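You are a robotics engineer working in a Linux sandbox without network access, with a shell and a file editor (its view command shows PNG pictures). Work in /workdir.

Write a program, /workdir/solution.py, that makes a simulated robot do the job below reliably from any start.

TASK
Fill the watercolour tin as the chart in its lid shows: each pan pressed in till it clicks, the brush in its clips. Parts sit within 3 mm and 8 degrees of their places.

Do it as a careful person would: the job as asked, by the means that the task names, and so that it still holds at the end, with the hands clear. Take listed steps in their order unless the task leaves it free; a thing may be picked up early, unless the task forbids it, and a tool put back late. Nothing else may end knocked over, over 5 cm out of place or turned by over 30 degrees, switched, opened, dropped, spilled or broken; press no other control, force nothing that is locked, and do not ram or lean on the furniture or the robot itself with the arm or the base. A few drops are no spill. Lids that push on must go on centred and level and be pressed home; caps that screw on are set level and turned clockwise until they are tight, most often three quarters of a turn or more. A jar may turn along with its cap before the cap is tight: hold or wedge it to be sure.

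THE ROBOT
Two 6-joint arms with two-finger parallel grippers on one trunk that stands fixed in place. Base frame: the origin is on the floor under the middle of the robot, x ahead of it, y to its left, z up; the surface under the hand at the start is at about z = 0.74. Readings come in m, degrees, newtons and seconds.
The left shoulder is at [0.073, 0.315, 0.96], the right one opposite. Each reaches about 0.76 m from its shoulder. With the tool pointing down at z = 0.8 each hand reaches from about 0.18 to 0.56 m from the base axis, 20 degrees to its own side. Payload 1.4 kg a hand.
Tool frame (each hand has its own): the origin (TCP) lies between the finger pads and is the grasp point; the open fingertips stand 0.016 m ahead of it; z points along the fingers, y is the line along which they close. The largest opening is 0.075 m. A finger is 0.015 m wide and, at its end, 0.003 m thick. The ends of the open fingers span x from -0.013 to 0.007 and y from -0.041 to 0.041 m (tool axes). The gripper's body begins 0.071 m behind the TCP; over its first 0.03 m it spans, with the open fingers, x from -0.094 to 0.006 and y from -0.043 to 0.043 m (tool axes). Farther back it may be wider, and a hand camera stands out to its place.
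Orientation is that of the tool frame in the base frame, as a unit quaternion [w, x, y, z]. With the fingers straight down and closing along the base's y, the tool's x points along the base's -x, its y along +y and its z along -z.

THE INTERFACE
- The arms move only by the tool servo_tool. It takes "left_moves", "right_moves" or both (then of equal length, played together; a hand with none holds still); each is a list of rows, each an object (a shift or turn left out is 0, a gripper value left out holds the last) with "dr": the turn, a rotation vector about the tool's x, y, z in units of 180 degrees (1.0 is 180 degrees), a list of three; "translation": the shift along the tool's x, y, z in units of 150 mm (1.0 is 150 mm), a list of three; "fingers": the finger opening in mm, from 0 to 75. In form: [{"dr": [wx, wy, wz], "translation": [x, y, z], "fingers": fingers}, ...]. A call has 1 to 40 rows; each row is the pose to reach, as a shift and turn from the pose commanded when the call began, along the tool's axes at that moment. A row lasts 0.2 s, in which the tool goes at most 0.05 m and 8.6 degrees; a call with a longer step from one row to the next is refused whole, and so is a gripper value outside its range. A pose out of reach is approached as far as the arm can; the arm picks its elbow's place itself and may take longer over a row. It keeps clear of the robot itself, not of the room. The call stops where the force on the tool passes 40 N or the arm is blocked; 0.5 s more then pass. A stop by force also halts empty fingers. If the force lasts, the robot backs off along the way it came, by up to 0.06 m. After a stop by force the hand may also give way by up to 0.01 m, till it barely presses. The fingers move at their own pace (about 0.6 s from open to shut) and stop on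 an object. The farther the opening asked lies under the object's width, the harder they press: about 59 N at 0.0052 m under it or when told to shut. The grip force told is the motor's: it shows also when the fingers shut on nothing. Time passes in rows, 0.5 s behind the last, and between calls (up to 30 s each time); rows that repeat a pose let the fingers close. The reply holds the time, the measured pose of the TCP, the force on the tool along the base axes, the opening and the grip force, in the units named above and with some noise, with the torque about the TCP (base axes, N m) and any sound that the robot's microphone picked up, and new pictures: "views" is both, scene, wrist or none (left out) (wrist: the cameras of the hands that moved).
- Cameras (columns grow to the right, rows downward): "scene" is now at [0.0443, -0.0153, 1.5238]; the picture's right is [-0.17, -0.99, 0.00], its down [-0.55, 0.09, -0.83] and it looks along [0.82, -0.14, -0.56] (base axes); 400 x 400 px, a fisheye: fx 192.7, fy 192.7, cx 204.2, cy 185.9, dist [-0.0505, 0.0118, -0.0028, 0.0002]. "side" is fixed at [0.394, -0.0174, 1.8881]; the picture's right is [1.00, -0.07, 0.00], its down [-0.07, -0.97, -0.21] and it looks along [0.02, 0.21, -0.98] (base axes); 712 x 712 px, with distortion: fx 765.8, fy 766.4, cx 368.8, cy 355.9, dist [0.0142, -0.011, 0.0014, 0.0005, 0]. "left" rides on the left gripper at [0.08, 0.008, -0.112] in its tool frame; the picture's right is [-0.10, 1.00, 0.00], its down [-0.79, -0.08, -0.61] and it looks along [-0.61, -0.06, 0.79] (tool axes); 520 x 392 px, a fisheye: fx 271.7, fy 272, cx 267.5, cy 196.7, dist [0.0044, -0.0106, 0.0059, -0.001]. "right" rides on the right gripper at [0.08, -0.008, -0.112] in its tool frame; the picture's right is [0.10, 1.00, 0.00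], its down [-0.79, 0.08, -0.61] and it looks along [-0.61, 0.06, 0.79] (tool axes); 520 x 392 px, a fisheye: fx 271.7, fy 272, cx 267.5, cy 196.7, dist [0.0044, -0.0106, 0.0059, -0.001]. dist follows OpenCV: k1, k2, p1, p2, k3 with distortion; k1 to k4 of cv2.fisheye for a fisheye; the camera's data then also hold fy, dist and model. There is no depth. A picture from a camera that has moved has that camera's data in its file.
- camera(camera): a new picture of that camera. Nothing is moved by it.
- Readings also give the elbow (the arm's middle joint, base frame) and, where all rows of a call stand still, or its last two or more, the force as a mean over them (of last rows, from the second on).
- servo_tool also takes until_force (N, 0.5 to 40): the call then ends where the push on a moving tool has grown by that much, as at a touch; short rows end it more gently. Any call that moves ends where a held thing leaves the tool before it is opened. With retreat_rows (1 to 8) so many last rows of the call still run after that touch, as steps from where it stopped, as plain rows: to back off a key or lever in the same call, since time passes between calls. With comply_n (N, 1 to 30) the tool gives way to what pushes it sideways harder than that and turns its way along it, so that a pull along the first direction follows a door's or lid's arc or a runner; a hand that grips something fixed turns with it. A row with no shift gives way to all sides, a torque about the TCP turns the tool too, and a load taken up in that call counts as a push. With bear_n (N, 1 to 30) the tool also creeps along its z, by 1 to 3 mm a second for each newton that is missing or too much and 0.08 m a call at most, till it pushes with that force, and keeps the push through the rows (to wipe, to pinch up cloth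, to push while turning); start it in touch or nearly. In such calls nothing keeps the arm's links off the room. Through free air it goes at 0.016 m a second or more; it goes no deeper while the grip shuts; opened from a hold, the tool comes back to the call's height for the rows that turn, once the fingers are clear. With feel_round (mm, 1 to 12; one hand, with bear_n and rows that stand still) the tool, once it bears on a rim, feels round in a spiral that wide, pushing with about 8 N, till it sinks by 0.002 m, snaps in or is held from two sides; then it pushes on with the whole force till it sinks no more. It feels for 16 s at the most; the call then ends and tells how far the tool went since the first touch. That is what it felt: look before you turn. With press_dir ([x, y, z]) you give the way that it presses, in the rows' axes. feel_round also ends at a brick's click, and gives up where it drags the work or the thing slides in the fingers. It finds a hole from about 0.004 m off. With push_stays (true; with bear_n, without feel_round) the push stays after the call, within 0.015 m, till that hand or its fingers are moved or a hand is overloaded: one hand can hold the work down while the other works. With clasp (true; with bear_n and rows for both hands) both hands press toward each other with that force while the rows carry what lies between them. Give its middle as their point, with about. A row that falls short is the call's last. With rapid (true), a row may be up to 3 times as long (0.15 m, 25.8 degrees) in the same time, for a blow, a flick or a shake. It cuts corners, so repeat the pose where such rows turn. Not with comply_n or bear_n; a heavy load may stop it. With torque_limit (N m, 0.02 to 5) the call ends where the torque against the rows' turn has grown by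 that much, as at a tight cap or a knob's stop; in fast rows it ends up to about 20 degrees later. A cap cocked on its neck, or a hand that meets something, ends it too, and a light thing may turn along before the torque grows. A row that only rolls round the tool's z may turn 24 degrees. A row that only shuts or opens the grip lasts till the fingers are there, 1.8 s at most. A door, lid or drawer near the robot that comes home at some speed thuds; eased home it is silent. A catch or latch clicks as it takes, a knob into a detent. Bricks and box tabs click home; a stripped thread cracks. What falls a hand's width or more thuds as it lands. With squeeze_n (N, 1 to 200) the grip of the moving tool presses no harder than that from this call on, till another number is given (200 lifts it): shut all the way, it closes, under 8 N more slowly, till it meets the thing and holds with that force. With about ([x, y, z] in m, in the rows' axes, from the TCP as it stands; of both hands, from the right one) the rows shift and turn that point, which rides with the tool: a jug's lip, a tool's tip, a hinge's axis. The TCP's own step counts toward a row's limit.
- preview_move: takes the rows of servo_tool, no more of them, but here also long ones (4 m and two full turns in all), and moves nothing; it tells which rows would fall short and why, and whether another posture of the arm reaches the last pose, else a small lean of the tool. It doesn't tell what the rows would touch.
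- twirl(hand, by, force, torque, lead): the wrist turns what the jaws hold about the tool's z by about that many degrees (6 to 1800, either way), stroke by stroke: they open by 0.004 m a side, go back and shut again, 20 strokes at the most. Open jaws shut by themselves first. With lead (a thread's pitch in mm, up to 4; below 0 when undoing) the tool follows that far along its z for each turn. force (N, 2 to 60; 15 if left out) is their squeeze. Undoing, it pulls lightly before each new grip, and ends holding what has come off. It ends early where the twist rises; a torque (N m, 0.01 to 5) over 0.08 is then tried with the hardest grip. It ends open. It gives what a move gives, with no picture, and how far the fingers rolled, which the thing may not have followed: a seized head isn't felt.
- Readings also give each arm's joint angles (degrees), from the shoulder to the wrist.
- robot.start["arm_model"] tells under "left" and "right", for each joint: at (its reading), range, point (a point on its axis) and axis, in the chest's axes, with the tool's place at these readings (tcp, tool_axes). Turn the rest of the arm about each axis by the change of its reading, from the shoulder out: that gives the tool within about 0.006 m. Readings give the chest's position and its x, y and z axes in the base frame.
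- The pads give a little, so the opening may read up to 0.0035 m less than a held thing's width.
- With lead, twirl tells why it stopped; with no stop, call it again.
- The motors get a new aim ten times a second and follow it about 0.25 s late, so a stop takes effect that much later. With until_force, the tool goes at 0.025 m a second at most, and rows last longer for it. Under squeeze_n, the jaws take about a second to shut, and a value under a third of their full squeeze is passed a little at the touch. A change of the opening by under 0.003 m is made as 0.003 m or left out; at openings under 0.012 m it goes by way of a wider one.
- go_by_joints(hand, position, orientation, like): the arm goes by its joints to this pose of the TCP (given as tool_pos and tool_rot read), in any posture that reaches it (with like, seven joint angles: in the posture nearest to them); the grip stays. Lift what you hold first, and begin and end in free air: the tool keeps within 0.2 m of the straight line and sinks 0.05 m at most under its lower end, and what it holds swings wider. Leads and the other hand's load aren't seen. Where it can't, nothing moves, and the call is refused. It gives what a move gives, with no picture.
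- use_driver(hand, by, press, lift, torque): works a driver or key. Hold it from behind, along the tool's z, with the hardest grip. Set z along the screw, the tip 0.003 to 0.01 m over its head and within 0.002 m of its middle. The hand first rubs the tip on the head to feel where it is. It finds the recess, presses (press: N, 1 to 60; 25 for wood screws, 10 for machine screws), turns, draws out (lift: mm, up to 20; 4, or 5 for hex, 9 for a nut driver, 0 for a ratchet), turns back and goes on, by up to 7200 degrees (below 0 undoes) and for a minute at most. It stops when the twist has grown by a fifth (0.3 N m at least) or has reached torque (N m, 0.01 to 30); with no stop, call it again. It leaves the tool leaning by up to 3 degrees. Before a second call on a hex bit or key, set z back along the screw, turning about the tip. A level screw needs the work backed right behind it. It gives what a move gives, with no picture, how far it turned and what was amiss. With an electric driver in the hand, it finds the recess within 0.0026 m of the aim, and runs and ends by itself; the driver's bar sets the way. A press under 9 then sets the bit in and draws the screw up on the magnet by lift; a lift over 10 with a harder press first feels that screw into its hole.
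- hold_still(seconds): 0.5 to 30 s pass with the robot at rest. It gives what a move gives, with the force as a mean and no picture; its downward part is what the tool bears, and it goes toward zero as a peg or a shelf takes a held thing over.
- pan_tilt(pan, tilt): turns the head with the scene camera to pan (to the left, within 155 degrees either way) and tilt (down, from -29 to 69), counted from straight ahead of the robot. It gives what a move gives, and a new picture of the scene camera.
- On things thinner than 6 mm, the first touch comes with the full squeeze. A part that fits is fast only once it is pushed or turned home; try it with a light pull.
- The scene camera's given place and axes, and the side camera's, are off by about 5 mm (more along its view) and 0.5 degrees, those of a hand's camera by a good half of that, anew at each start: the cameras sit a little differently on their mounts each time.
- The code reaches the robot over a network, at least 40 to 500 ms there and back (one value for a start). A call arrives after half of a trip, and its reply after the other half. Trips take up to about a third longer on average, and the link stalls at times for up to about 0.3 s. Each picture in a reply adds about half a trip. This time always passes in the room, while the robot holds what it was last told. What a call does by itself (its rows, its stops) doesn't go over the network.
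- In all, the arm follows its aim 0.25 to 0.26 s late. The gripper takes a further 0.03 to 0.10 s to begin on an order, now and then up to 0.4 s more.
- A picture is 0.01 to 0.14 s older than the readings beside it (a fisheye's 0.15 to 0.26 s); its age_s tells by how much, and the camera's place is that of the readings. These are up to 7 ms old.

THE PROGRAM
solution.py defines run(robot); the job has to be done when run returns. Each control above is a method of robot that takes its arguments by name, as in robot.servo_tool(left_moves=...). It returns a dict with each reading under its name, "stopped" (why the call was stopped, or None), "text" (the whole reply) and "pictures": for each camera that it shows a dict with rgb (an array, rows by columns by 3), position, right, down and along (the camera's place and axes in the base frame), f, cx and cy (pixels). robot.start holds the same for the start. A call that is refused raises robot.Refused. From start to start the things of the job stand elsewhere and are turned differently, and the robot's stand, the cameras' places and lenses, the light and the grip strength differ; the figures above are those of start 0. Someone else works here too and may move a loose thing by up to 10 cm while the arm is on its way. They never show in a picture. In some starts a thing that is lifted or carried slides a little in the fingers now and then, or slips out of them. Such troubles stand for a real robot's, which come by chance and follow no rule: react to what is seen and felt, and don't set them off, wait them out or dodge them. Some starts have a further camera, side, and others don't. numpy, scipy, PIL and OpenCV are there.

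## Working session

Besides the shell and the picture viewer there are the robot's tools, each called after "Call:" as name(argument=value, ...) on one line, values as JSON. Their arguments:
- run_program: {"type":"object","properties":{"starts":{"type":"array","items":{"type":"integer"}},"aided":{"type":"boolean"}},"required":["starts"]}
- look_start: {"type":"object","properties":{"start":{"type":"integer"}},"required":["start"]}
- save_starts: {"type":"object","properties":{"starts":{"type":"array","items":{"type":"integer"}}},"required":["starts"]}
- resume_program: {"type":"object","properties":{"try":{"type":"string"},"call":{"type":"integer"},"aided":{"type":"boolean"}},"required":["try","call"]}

Start 0 reads:
time: 0.0
left_tool_pos: [0.2538, 0.5897, 0.9522]
left_tool_rot: [0.003, -0.007, 1.0, 0.01]
left_contact_force: [-0.1, 0.0, -0.2]
left_moment: [0.01, -0.01, 0.0]
left_finger_gap: 0.0751
left_finger_force: 0.1
left_joint angles: [-50.4, 21.9, 0.0, 84.7, 72.3, 90.5, -49.6]
left_elbow: [0.135, 0.3911, 1.205]
right_tool_pos: [0.2971, -0.4011, 0.949]
right_tool_rot: [-0.016, 0.009, 1.0, -0.002]
right_contact_force: [-0.2, -0.1, -0.8]
right_moment: [0.02, -0.01, 0.02]
right_finger_gap: 0.0751
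right_finger_force: 0.0
right_joint angles: [-19.4, 7.8, 0.0, 103.7, 70.1, 90.9, -18.4]
right_elbow: [0.113, -0.318, 1.2219]
chest position: [0.0001, 0.0001, 0.9599]
chest axes: [[1.0, 0.0, 0.0], [0.0, 1.0, 0.0], [0.0, 0.0, 1.0]]
head pan, tilt: [-9.6, 33.8]
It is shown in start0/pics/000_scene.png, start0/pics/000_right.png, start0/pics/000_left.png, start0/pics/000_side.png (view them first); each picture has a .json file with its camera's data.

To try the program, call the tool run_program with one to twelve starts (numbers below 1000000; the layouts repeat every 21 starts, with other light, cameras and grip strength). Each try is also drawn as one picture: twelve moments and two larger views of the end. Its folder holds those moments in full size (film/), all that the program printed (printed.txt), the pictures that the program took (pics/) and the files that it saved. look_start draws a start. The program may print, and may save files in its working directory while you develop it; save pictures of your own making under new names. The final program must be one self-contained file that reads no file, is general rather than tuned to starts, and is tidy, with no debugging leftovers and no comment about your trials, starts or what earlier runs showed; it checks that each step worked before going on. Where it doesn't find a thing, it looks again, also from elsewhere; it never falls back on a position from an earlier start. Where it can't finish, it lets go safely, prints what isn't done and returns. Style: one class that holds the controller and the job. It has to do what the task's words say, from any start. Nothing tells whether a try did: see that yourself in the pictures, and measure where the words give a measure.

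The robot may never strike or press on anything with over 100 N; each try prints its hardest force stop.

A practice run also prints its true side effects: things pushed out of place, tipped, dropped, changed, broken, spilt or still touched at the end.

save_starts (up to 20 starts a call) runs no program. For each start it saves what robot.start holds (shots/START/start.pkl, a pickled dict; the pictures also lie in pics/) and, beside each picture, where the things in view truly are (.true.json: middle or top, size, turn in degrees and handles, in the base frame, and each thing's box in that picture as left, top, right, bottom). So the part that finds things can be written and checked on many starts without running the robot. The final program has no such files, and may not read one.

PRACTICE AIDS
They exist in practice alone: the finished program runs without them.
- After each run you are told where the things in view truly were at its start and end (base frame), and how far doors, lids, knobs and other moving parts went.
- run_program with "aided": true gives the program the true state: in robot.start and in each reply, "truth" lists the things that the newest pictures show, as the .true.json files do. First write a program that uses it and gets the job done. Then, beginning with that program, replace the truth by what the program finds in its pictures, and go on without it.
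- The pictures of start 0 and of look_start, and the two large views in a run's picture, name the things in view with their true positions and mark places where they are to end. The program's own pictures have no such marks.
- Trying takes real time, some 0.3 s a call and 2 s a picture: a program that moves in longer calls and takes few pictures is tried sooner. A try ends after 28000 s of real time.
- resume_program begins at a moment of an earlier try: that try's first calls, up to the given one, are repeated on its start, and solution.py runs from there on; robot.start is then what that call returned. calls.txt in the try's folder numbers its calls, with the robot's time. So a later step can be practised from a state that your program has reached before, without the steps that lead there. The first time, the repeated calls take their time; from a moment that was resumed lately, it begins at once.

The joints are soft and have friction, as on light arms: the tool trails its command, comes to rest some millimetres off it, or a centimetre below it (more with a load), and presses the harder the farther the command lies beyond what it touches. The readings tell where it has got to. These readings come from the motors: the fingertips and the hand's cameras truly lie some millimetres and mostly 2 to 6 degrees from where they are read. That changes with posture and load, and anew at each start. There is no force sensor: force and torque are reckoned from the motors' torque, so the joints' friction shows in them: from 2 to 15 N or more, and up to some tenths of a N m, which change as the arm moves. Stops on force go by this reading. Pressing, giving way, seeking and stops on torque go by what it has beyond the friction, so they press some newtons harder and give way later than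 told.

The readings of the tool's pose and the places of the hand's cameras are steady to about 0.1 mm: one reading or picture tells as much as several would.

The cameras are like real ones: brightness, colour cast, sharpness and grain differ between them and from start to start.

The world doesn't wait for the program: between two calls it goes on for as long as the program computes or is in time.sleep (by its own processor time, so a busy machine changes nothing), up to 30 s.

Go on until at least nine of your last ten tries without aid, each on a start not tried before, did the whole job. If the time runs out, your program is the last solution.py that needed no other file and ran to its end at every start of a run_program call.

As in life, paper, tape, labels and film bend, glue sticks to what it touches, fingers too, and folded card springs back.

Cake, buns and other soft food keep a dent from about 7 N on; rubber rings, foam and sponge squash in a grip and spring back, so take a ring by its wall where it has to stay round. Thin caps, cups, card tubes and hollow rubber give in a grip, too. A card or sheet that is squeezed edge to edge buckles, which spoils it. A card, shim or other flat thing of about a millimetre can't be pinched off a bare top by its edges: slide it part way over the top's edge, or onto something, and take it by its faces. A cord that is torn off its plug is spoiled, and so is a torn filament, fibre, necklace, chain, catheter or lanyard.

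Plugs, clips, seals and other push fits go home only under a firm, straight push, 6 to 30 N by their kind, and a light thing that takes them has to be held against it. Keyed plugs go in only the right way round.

```bash
cd /workdir && ls -laR . | head -50 && for f in start0/pics/*.json; do echo $f; cat $f; echo; done; nproc; free -g; python3 -c "import cv2, scipy, numpy; print(cv2.__version__, scipy.__version__, numpy.__version__)"; python3 --version
```

```text
.:
total 16
drwxr-xr-x  4 agent agent 4096 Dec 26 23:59 .
drwxr-xr-x 22 root  root  4096 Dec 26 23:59 ..
drwxr-xr-x  2 agent agent 4096 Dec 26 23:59 pics
drwxr-xr-x  3 agent agent 4096 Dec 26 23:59 start0

./pics:
total 8
drwxr-xr-x 2 agent agent 4096 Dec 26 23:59 .
drwxr-xr-x 4 agent agent 4096 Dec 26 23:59 ..

./start0:
total 12
drwxr-xr-x 3 agent agent 4096 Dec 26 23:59 .
drwxr-xr-x 4 agent agent 4096 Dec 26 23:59 ..
drwxr-xr-x 2 agent agent 4096 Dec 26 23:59 pics

./start0/pics:
total 1428
drwxr-xr-x 2 agent agent   4096 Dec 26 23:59 .
drwxr-xr-x 3 agent agent   4096 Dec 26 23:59 ..
-rw-r--r-- 1 agent agent    273 Jan  1  1970 000_left.json
-rw-r--r-- 1 agent agent 272907 Jan  1  1970 000_left.png
-rw-r--r-- 1 agent agent    274 Jan  1  1970 000_right.json
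-rw-r--r-- 1 agent agent 301152 Jan  1  1970 000_right.png
-rw-r--r-- 1 agent agent    276 Jan  1  1970 000_scene.json
-rw-r--r-- 1 agent agent 256645 Jan  1  1970 000_scene.png
-rw-r--r-- 1 agent agent    275 Jan  1  1970 000_side.json
-rw-r--r-- 1 agent agent 601049 Jan  1  1970 000_side.png
start0/pics/000_left.json
{"position": [0.1738, 0.5938, 1.0624], "right": [0.084, 0.9962, 0.0217], "down": [0.7837, -0.0796, 0.616], "along": [0.6154, -0.0347, -0.7874], "f": 271.7, "cx": 267.5, "cy": 196.7, "fy": 272.0, "dist": [0.0044, -0.0106, 0.0059, -0.001], "model": "fisheye", "age_s": 0.191}
start0/pics/000_right.json
{"position": [0.2213, -0.4068, 1.063], "right": [-0.0808, 0.9967, -0.003], "down": [0.8066, 0.0672, 0.5873], "along": [0.5855, 0.0451, -0.8094], "f": 271.7, "cx": 267.5, "cy": 196.7, "fy": 272.0, "dist": [0.0044, -0.0106, 0.0059, -0.001], "model": "fisheye", "age_s": 0.249}
start0/pics/000_scene.json
{"position": [0.0443, -0.0153, 1.5238], "right": [-0.1668, -0.986, 0.0], "down": [-0.5482, 0.0927, -0.8312], "along": [0.8196, -0.1387, -0.5559], "f": 192.7, "cx": 204.2, "cy": 185.9, "fy": 192.7, "dist": [-0.0505, 0.0118, -0.0028, 0.0002], "model": "fisheye", "age_s": 0.187}
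start0/pics/000_side.json
{"position": [0.394, -0.0174, 1.8881], "right": [0.9973, -0.0734, 0.0], "down": [-0.0718, -0.9746, -0.2122], "along": [0.0156, 0.2117, -0.9772], "f": 765.8, "cx": 368.8, "cy": 355.9, "fy": 766.4, "dist": [0.0142, -0.011, 0.0014, 0.0005, 0], "model": "radial", "age_s": 0.089}
2
               total        used        free      shared  buff/cache   available
Mem:               3           0           3           0           0           3
Swap:              0           0           0
4.12.0 1.16.1 2.3.5
Python 3.13.15
```

View /workdir/start0/pics/000_scene.png

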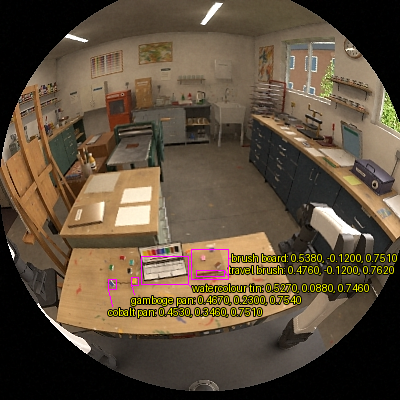

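View /workdir/start0/pics/000_right.png

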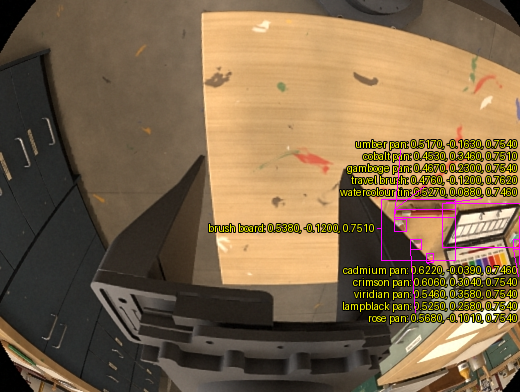

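View /workdir/start0/pics/000_left.png

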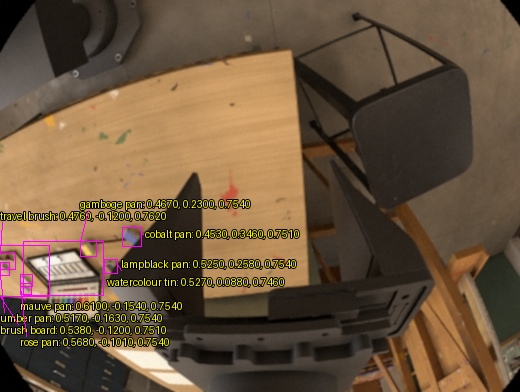

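View /workdir/start0/pics/000_side.png

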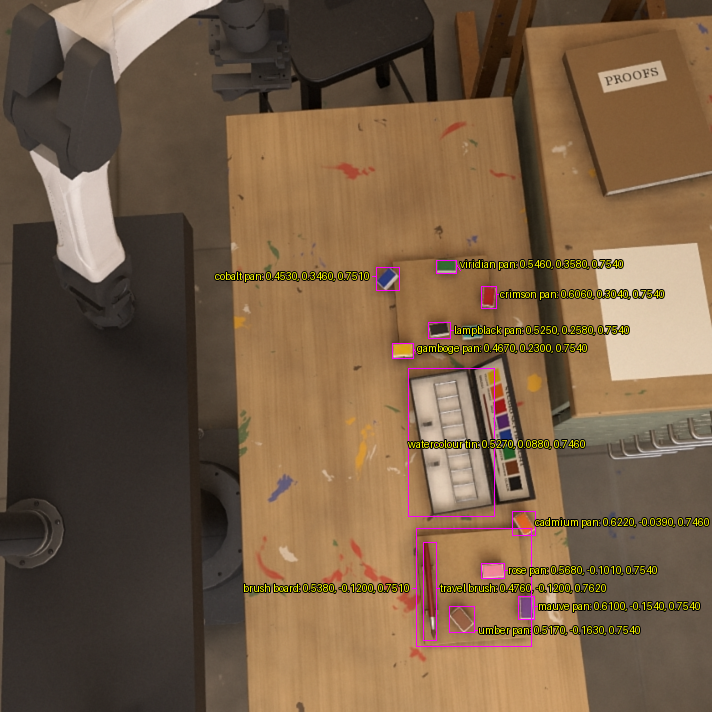

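Call:
save_starts(starts=[0,1,2,3,4,5,6,7,8,9,10,11,12,13,14,15,16,17,18,19])

```text
shots/0: start.pkl, pics/000_scene.true.json, pics/000_right.true.json, pics/000_left.true.json, pics/000_side.true.json
shots/1: start.pkl, pics/000_scene.true.json, pics/000_right.true.json, pics/000_left.true.json, pics/000_side.true.json
shots/2: start.pkl, pics/000_scene.true.json, pics/000_right.true.json, pics/000_left.true.json, pics/000_side.true.json
shots/3: start.pkl, pics/000_scene.true.json, pics/000_right.true.json, pics/000_left.true.json, pics/000_side.true.json
shots/4: start.pkl, pics/000_scene.true.json, pics/000_right.true.json, pics/000_left.true.json, pics/000_side.true.json
shots/5: start.pkl, pics/000_scene.true.json, pics/000_right.true.json, pics/000_left.true.json, pics/000_side.true.json
shots/6: start.pkl, pics/000_scene.true.json, pics/000_right.true.json, pics/000_left.true.json, pics/000_side.true.json
shots/7: start.pkl, pics/000_scene.true.json, pics/000_right.true.json, pics/000_left.true.json, pics/000_side.true.json
shots/8: start.pkl, pics/000_scene.true.json, pics/000_right.true.json, pics/000_left.true.json, pics/000_side.true.json
shots/9: start.pkl, pics/000_scene.true.json, pics/000_right.true.json, pics/000_left.true.json, pics/000_side.true.json
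shots/10: start.pkl, pics/000_scene.true.json, pics/000_right.true.json, pics/000_left.true.json, pics/000_side.true.json
shots/11: start.pkl, pics/000_scene.true.json, pics/000_right.true.json, pics/000_left.true.json, pics/000_side.true.json
shots/12: start.pkl, pics/000_scene.true.json, pics/000_right.true.json, pics/000_left.true.json, pics/000_side.true.json
shots/13: start.pkl, pics/000_scene.true.json, pics/000_right.true.json, pics/000_left.true.json, pics/000_side.true.json
shots/14: start.pkl, pics/000_scene.true.json, pics/000_right.true.json, pics/000_left.true.json, pics/000_side.true.json
shots/15: start.pkl, pics/000_scene.true.json, pics/000_right.true.json, pics/000_left.true.json, pics/000_side.true.json
shots/16: start.pkl, pics/000_scene.true.json, pics/000_right.true.json, pics/000_left.true.json, pics/000_side.true.json
shots/17: start.pkl, pics/000_scene.true.json, pics/000_right.true.json, pics/000_left.true.json, pics/000_side.true.json
shots/18: start.pkl, pics/000_scene.true.json, pics/000_right.true.json, pics/000_left.true.json, pics/000_side.true.json
shots/19: start.pkl, pics/000_scene.true.json, pics/000_right.true.json, pics/000_left.true.json, pics/000_side.true.json
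```

Call:
look_start(start=1)

```text
time: 0.0
left_tool_pos: [0.3243, 0.5238, 0.9558]
left_tool_rot: [0.007, -0.006, 1.0, 0.01]
left_contact_force: [0.5, -0.3, 0.5]
left_moment: [0.05, -0.03, -0.01]
left_finger_gap: 0.0749
left_finger_force: 0.0
left_joint angles: [-35.8, 23.2, 0.0, 82.0, 73.6, 90.4, -35.2]
left_elbow: [0.1609, 0.3728, 1.2028]
right_tool_pos: [0.3286, -0.5217, 0.9557]
right_tool_rot: [0.01, 0.008, 1.0, -0.007]
right_contact_force: [-0.4, -0.2, 0.9]
right_moment: [-0.02, -0.03, 0.05]
right_finger_gap: 0.0749
right_finger_force: 0.1
right_joint angles: [-35.4, 23.5, 0.0, 81.5, 73.6, 90.0, -34.5]
right_elbow: [0.1618, -0.3719, 1.2019]
chest position: [-0.0002, 0.0002, 0.9599]
chest axes: [[1.0, 0.0, 0.0], [0.0, 1.0, 0.0], [0.0, 0.0, 1.0]]
head pan, tilt: [-2.0, 54.1]
pictures: runs/002_start1/pics/000_scene.png, runs/002_start1/pics/000_right.png, runs/002_start1/pics/000_left.png, runs/002_start1/pics/000_side.png
```

```bash
cd /workdir && ls shots/0 shots/0/pics runs runs/*; cat shots/0/pics/000_side.true.json; echo; python3 -c "
import pickle
d=pickle.load(open('shots/0/start.pkl','rb'))
for k,v in d.items():
    if k=='pictures':
        for c,p in v.items():
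            print(c,{a:(b if a!='rgb' else b.shape) for a,b in p.items()})
    else: print(k,v)
"
```

```text
runs:
002_start1

runs/002_start1:
pics

shots/0:
pics
start.pkl

shots/0/pics:
000_left.json
000_left.png
000_left.true.json
000_right.json
000_right.png
000_right.true.json
000_scene.json
000_scene.png
000_scene.true.json
000_side.json
000_side.png
000_side.true.json
{"time_s": 0.0, "things": [{"name": "watercolour tin", "centre": [0.527, 0.088, 0.746], "size": [0.206, 0.092, 0.013], "yaw": -85.0, "tilt": 0, "foot_top_z": [0.74, 0.753], "box": [408, 368, 494, 516]}, {"name": "travel brush", "centre": [0.476, -0.12, 0.762], "size": [0.132, 0.009, 0.009], "yaw": -90.0, "tilt": 2, "foot_top_z": [0.757, 0.767], "box": [423, 542, 436, 640]}, {"name": "gamboge pan", "centre": [0.467, 0.23, 0.754], "size": [0.019, 0.03, 0.012], "yaw": -91.0, "tilt": 0, "foot_top_z": [0.748, 0.76], "box": [392, 343, 413, 358]}, {"name": "cadmium pan", "centre": [0.622, -0.039, 0.746], "size": [0.019, 0.03, 0.012], "yaw": 25.0, "tilt": 0, "foot_top_z": [0.74, 0.752], "box": [512, 511, 535, 535]}, {"name": "crimson pan", "centre": [0.606, 0.304, 0.754], "size": [0.019, 0.03, 0.012], "yaw": 168.0, "tilt": 0, "foot_top_z": [0.748, 0.76], "box": [481, 286, 496, 308]}, {"name": "mauve pan", "centre": [0.61, -0.154, 0.754], "size": [0.019, 0.03, 0.012], "yaw": -4.0, "tilt": 0, "foot_top_z": [0.748, 0.76], "box": [518, 596, 534, 619]}, {"name": "cobalt pan", "centre": [0.453, 0.346, 0.751], "size": [0.019, 0.03, 0.012], "yaw": 128.0, "tilt": 19, "foot_top_z": [0.74, 0.762], "box": [376, 267, 399, 290]}, {"name": "viridian pan", "centre": [0.546, 0.358, 0.754], "size": [0.019, 0.03, 0.012], "yaw": 85.0, "tilt": 0, "foot_top_z": [0.748, 0.76], "box": [436, 260, 456, 273]}, {"name": "umber pan",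 "centre": [0.517, -0.163, 0.754], "size": [0.019, 0.03, 0.012], "yaw": 36.0, "tilt": 0, "foot_top_z": [0.748, 0.76], "box": [449, 606, 474, 632]}, {"name": "lampblack pan", "centre": [0.525, 0.258, 0.754], "size": [0.019, 0.03, 0.012], "yaw": -85.0, "tilt": 0, "foot_top_z": [0.748, 0.76], "box": [428, 322, 450, 338]}, {"name": "brush board", "centre": [0.538, -0.12, 0.751], "size": [0.15, 0.15, 0.023], "yaw": -90.0, "tilt": 0, "foot_top_z": [0.74, 0.763], "box": [416, 528, 531, 646]}, {"name": "rose pan", "centre": [0.568, -0.101, 0.754], "size": [0.019, 0.03, 0.012], "yaw": -90.0, "tilt": 0, "foot_top_z": [0.748, 0.76], "box": [481, 563, 504, 578]}]}
stopped None
text time: 0.0
left_tool_pos: [0.2538, 0.5897, 0.9522]
left_tool_rot: [0.003, -0.007, 1.0, 0.01]
left_contact_force: [-0.1, 0.0, -0.2]
left_moment: [0.01, -0.01, 0.0]
left_finger_gap: 0.0751
left_finger_force: 0.1
left_joint angles: [-50.4, 21.9, 0.0, 84.7, 72.3, 90.5, -49.6]
left_elbow: [0.135, 0.3911, 1.205]
right_tool_pos: [0.2971, -0.4011, 0.949]
right_tool_rot: [-0.016, 0.009, 1.0, -0.002]
right_contact_force: [-0.2, -0.1, -0.8]
right_moment: [0.02, -0.01, 0.02]
right_finger_gap: 0.0751
right_finger_force: 0.0
right_joint angles: [-19.4, 7.8, 0.0, 103.7, 70.1, 90.9, -18.4]
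right_elbow: [0.113, -0.318, 1.2219]
chest position: [0.0001, 0.0001, 0.9599]
chest axes: [[1.0, 0.0, 0.0], [0.0, 1.0, 0.0], [0.0, 0.0, 1.0]]
head pan, tilt: [-9.6, 33.8]
time 0.0
left_tool_pos [0.2538, 0.5897, 0.9522]
left_tool_rot [0.003, -0.007, 1.0, 0.01]
left_contact_force [-0.1, 0.0, -0.2]
left_moment [0.01, -0.01, 0.0]
left_finger_gap 0.0751
left_finger_force 0.1
left_joint angles [-50.4, 21.9, 0.0, 84.7, 72.3, 90.5, -49.6]
left_elbow [0.135, 0.3911, 1.205]
right_tool_pos [0.2971, -0.4011, 0.949]
right_tool_rot [-0.016, 0.009, 1.0, -0.002]
right_contact_force [-0.2, -0.1, -0.8]
right_moment [0.02, -0.01, 0.02]
right_finger_gap 0.0751
right_finger_force 0.0
right_joint angles [-19.4, 7.8, 0.0, 103.7, 70.1, 90.9, -18.4]
right_elbow [0.113, -0.318, 1.2219]
chest position [0.0001, 0.0001, 0.9599]
chest axes [[1.0, 0.0, 0.0], [0.0, 1.0, 0.0], [0.0, 0.0, 1.0]]
head pan, tilt [-9.6, 33.8]
scene {'position': array([ 0.0443, -0.0153,  1.5238]), 'right': array([-0.1668, -0.986 ,  0.    ]), 'down': array([-0.5482,  0.0927, -0.8312]), 'along': array([ 0.8196, -0.1387, -0.5559]), 'f': 192.7, 'cx': 204.2, 'cy': 185.9, 'fy': 192.7, 'dist': array([-0.0505,  0.0118, -0.0028,  0.0002]), 'model': 'fisheye', 'age_s': 0.187, 'rgb': (400, 400, 3)}
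right {'position': array([ 0.2213, -0.4068,  1.063 ]), 'right': array([-0.0808,  0.9967, -0.003 ]), 'down': array([0.8066, 0.0672, 0.5873]), 'along': array([ 0.5855,  0.0451, -0.8094]), 'f': 271.7, 'cx': 267.5, 'cy': 196.7, 'fy': 272.0, 'dist': array([ 0.0044, -0.0106,  0.0059, -0.001 ]), 'model': 'fisheye', 'age_s': 0.249, 'rgb': (392, 520, 3)}
left {'position': array([0.1738, 0.5938, 1.0624]), 'right': array([0.084 , 0.9962, 0.0217]), 'down': array([ 0.7837, -0.0796,  0.616 ]), 'along': array([ 0.6154, -0.0347, -0.7874]), 'f': 271.7, 'cx': 267.5, 'cy': 196.7, 'fy': 272.0, 'dist': array([ 0.0044, -0.0106,  0.0059, -0.001 ]), 'model': 'fisheye', 'age_s': 0.191, 'rgb': (392, 520, 3)}
side {'position': array([ 0.394 , -0.0174,  1.8881]), 'right': array([ 0.9973, -0.0734,  0.    ]), 'down': array([-0.0718, -0.9746, -0.2122]), 'along': array([ 0.0156,  0.2117, -0.9772]), 'f': 765.8, 'cx': 368.8, 'cy': 355.9, 'fy': 766.4, 'dist': array([ 0.0142, -0.011 ,  0.0014,  0.0005,  0.    ]), 'model': 'radial', 'age_s': 0.089, 'rgb': (712, 712, 3)}
arm_model {'left': {'at': [-50.41, 21.85, 0.0, 84.71, 72.26, 90.54, -49.64], 'range': [[-148.0, 173.0], [-88.0, 118.0], [0.0, 0.0], [2.0, 175.0], [-88.0, 88.0], [2.0, 178.0], [-118.0, 118.0]], 'point': [[0.06, 0.3, -0.0409], [0.0728, 0.3154, 0.0], [0.0728, 0.3154, 0.0], [0.1354, 0.3911, 0.245], [0.296, 0.5853, 0.2327], [0.3221, 0.6169, 0.1595], [0.2971, 0.5872, 0.1234]], 'axis': [[0.0, 0.0, -1.0], [-0.7706, 0.6373, 0.0], [0.0, 0.0, 0.0], [-0.7706, 0.6373, 0.0], [-0.7706, 0.6373, 0.0], [0.6372, 0.7705, 0.0205], [-0.0058, -0.0218, 0.9997]], 'slides': [False, False, False, False, False, False, False], 'tcp': [0.2539, 0.5895, -0.0078], 'tool_axes': [[-0.9999, -0.0135, -0.0061], [-0.0136, 0.9997, 0.0217], [0.0058, 0.0218, -0.9997]]}, 'right': {'at':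 [-19.38, 7.77, 0.0, 103.7, 70.13, 90.88, -18.41], 'range': [[-148.0, 173.0], [-88.0, 118.0], [0.0, 0.0], [2.0, 175.0], [-88.0, 88.0], [2.0, 178.0], [-118.0, 118.0]], 'point': [[0.06, -0.3, -0.0409], [0.0789, -0.3066, 0.0], [0.0789, -0.3066, 0.0], [0.1125, -0.3185, 0.2616], [0.3483, -0.4014, 0.2277], [0.3836, -0.4138, 0.1527], [0.3453, -0.4009, 0.1185]], 'axis': [[0.0, 0.0, 1.0], [0.3318, 0.9433, 0.0], [0.0, 0.0, 0.0], [0.3318, 0.9433, 0.0], [0.3318, 0.9433, 0.0], [-0.943, 0.3317, 0.0279], [-0.0314, -0.0052, -0.9995]], 'slides': [False, False, False, False, False, False, False], 'tcp': [0.2972, -0.4009, -0.0111], 'tool_axes': [[-0.9994, 0.0167, 0.0313], [0.0166, 0.9998, -0.0057], [-0.0314, -0.0052, -0.9995]]}}
```

View /workdir/runs/002_start1/pics/000_side.png

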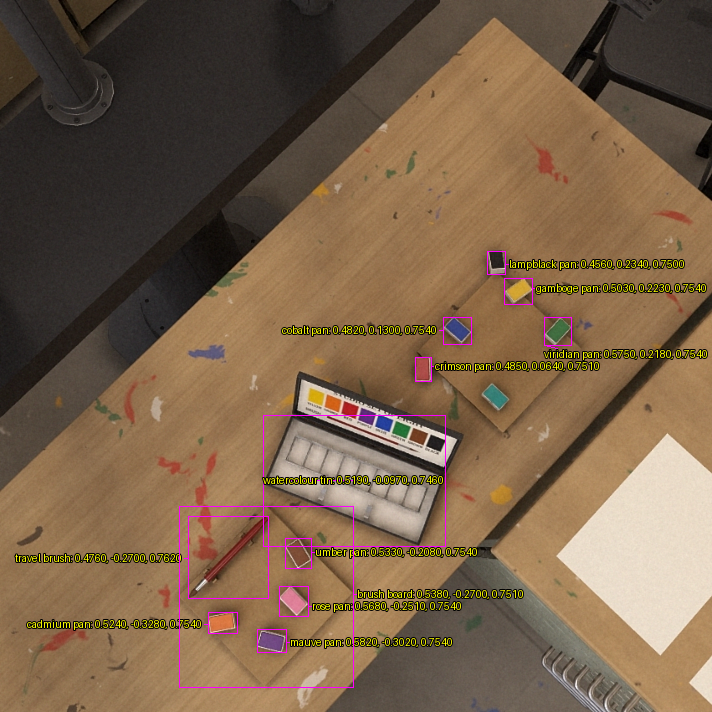

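```bash
cd /workdir && mkdir -p dev && cat > dev/summ.py <<'E'
import json,glob,pickle
for s in range(20):
    th={}
    cams=[]
    for f in sorted(glob.glob(f'shots/{s}/pics/*.true.json')):
        cams.append(f.split('_')[-1].split('.')[0])
        for t in json.load(open(f))['things']: th[t['name']]=t
    d=pickle.load(open(f'shots/{s}/start.pkl','rb'))
    print('== start',s,cams,d['head pan, tilt'],d['chest position'],d['left_tool_pos'],d['right_tool_pos'])
    for n,t in sorted(th.items()):
        print('   %-18s'%n,t['centre'],t['size'],t['yaw'],t['tilt'],t['foot_top_z'], {k:v for k,v in t.items() if k not in('name','centre','size','yaw','tilt','foot_top_z','box')})
E
python3 dev/summ.py
```

```text
== start 0 ['left', 'right', 'scene', 'side'] [-9.6, 33.8] [0.0001, 0.0001, 0.9599] [0.2538, 0.5897, 0.9522] [0.2971, -0.4011, 0.949]
   brush board        [0.538, -0.12, 0.751] [0.15, 0.15, 0.023] -90.0 0 [0.74, 0.763] {}
   cadmium pan        [0.622, -0.039, 0.746] [0.019, 0.03, 0.012] 25.0 0 [0.74, 0.752] {}
   cobalt pan         [0.453, 0.346, 0.751] [0.019, 0.03, 0.012] 128.0 19 [0.74, 0.762] {}
   crimson pan        [0.606, 0.304, 0.754] [0.019, 0.03, 0.012] 168.0 0 [0.748, 0.76] {}
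   gamboge pan        [0.467, 0.23, 0.754] [0.019, 0.03, 0.012] -91.0 0 [0.748, 0.76] {}
   lampblack pan      [0.525, 0.258, 0.754] [0.019, 0.03, 0.012] -85.0 0 [0.748, 0.76] {}
   mauve pan          [0.61, -0.154, 0.754] [0.019, 0.03, 0.012] -4.0 0 [0.748, 0.76] {}
   rose pan           [0.568, -0.101, 0.754] [0.019, 0.03, 0.012] -90.0 0 [0.748, 0.76] {}
   travel brush       [0.476, -0.12, 0.762] [0.132, 0.009, 0.009] -90.0 2 [0.757, 0.767] {}
   umber pan          [0.517, -0.163, 0.754] [0.019, 0.03, 0.012] 36.0 0 [0.748, 0.76] {}
   viridian pan       [0.546, 0.358, 0.754] [0.019, 0.03, 0.012] 85.0 0 [0.748, 0.76] {}
   watercolour tin    [0.527, 0.088, 0.746] [0.206, 0.092, 0.013] -85.0 0 [0.74, 0.753] {}
== start 1 ['left', 'right', 'scene', 'side'] [-2.0, 54.1] [-0.0002, 0.0002, 0.9599] [0.3243, 0.5238, 0.9558] [0.3286, -0.5217, 0.9557]
   brush board        [0.538, -0.27, 0.751] [0.15, 0.15, 0.023] -90.0 0 [0.74, 0.763] {}
   cadmium pan        [0.524, -0.328, 0.754] [0.019, 0.03, 0.012] 145.0 0 [0.748, 0.76] {}
   cobalt pan         [0.482, 0.13, 0.754] [0.019, 0.03, 0.012] -88.0 0 [0.748, 0.76] {}
   crimson pan        [0.485, 0.064, 0.751] [0.019, 0.03, 0.012] -137.0 18 [0.74, 0.762] {}
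   gamboge pan        [0.503, 0.223, 0.754] [0.019, 0.03, 0.012] 170.0 0 [0.748, 0.76] {}
   lampblack pan      [0.456, 0.234, 0.75] [0.019, 0.03, 0.012] -133.0 20 [0.74, 0.761] {}
   mauve pan          [0.582, -0.302, 0.754] [0.019, 0.03, 0.012] -59.0 0 [0.748, 0.76] {}
   rose pan           [0.568, -0.251, 0.754] [0.019, 0.03, 0.012] -90.0 0 [0.748, 0.76] {}
   travel brush       [0.476, -0.27, 0.762] [0.132, 0.009, 0.009] -90.0 2 [0.757, 0.767] {}
   umber pan          [0.533, -0.208, 0.754] [0.019, 0.03, 0.012] -104.0 0 [0.748, 0.76] {}
   viridian pan       [0.575, 0.218, 0.754] [0.019, 0.03, 0.012] 1.0 0 [0.748, 0.76] {}
   watercolour tin    [0.519, -0.097, 0.746] [0.206, 0.092, 0.013] 23.0 0 [0.74, 0.753] {}
== start 2 ['left', 'right', 'scene', 'side'] [26.2, 41.9] [0.0001, 0.0, 0.9601] [0.3764, 0.2662, 0.9538] [0.3199, -0.0874, 0.9548]
   brush board        [0.488, -0.17, 0.751] [0.15, 0.15, 0.023] -90.0 0 [0.74, 0.763] {}
   cadmium pan        [0.483, -0.102, 0.754] [0.019, 0.03, 0.012] 81.0 0 [0.748, 0.76] {}
   cobalt pan         [0.559, 0.314, 0.752] [0.019, 0.03, 0.012] 24.0 24 [0.739, 0.765] {}
   crimson pan        [0.387, 0.171, 0.75] [0.019, 0.03, 0.012] 96.0 19 [0.74, 0.761] {}Traceback (most recent call last):
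  File "/workdir/dev/summ.py", line 11, in <module>
    print('   %-18s'%n,t['centre'],t['size'],t['yaw'],t['tilt'],t['foot_top_z'], {k:v for k,v in t.items() if k not in('name','centre','size','yaw','tilt','foot_top_z','box')})
                                   ~^^^^^^^^
KeyError: 'size'
```

```bash
cd /workdir && cat > dev/mont.py <<'E'
import json,glob,pickle,cv2,numpy as np
tiles=[]
for s in range(20):
    d=pickle.load(open(f'shots/{s}/start.pkl','rb'))
    p=d['pictures']
    if 'side' not in p: print(s,'no side'); continue
    th={t['name']:t for t in json.load(open(f'shots/{s}/pics/000_side.true.json'))['things']}
    if 'watercolour tin' not in th: print(s,'tin not seen'); continue
    b=th['watercolour tin']['box']
    cx,cy=(b[0]+b[2])//2,(b[1]+b[3])//2
    im=cv2.copyMakeBorder(p['side']['rgb'],200,200,200,200,cv2.BORDER_CONSTANT)
    t=im[cy+200-120:cy+200+120,cx+200-120:cx+200+120]
    t=cv2.resize(t,None,fx=2,fy=2,interpolation=cv2.INTER_CUBIC).copy()
    cv2.putText(t,str(s),(5,25),0,1,(255,255,0),2)
    tiles.append(t)
while len(tiles)%4: tiles.append(np.zeros_like(tiles[0]))
rows=[np.hstack(tiles[i:i+4]) for i in range(0,len(tiles),4)]
cv2.imwrite('dev/m1.png',np.vstack(rows[:2])[...,::-1])
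cv2.imwrite('dev/m2.png',np.vstack(rows[2:])[...,::-1])
E
python3 dev/mont.py
```

```text
(no output)
```

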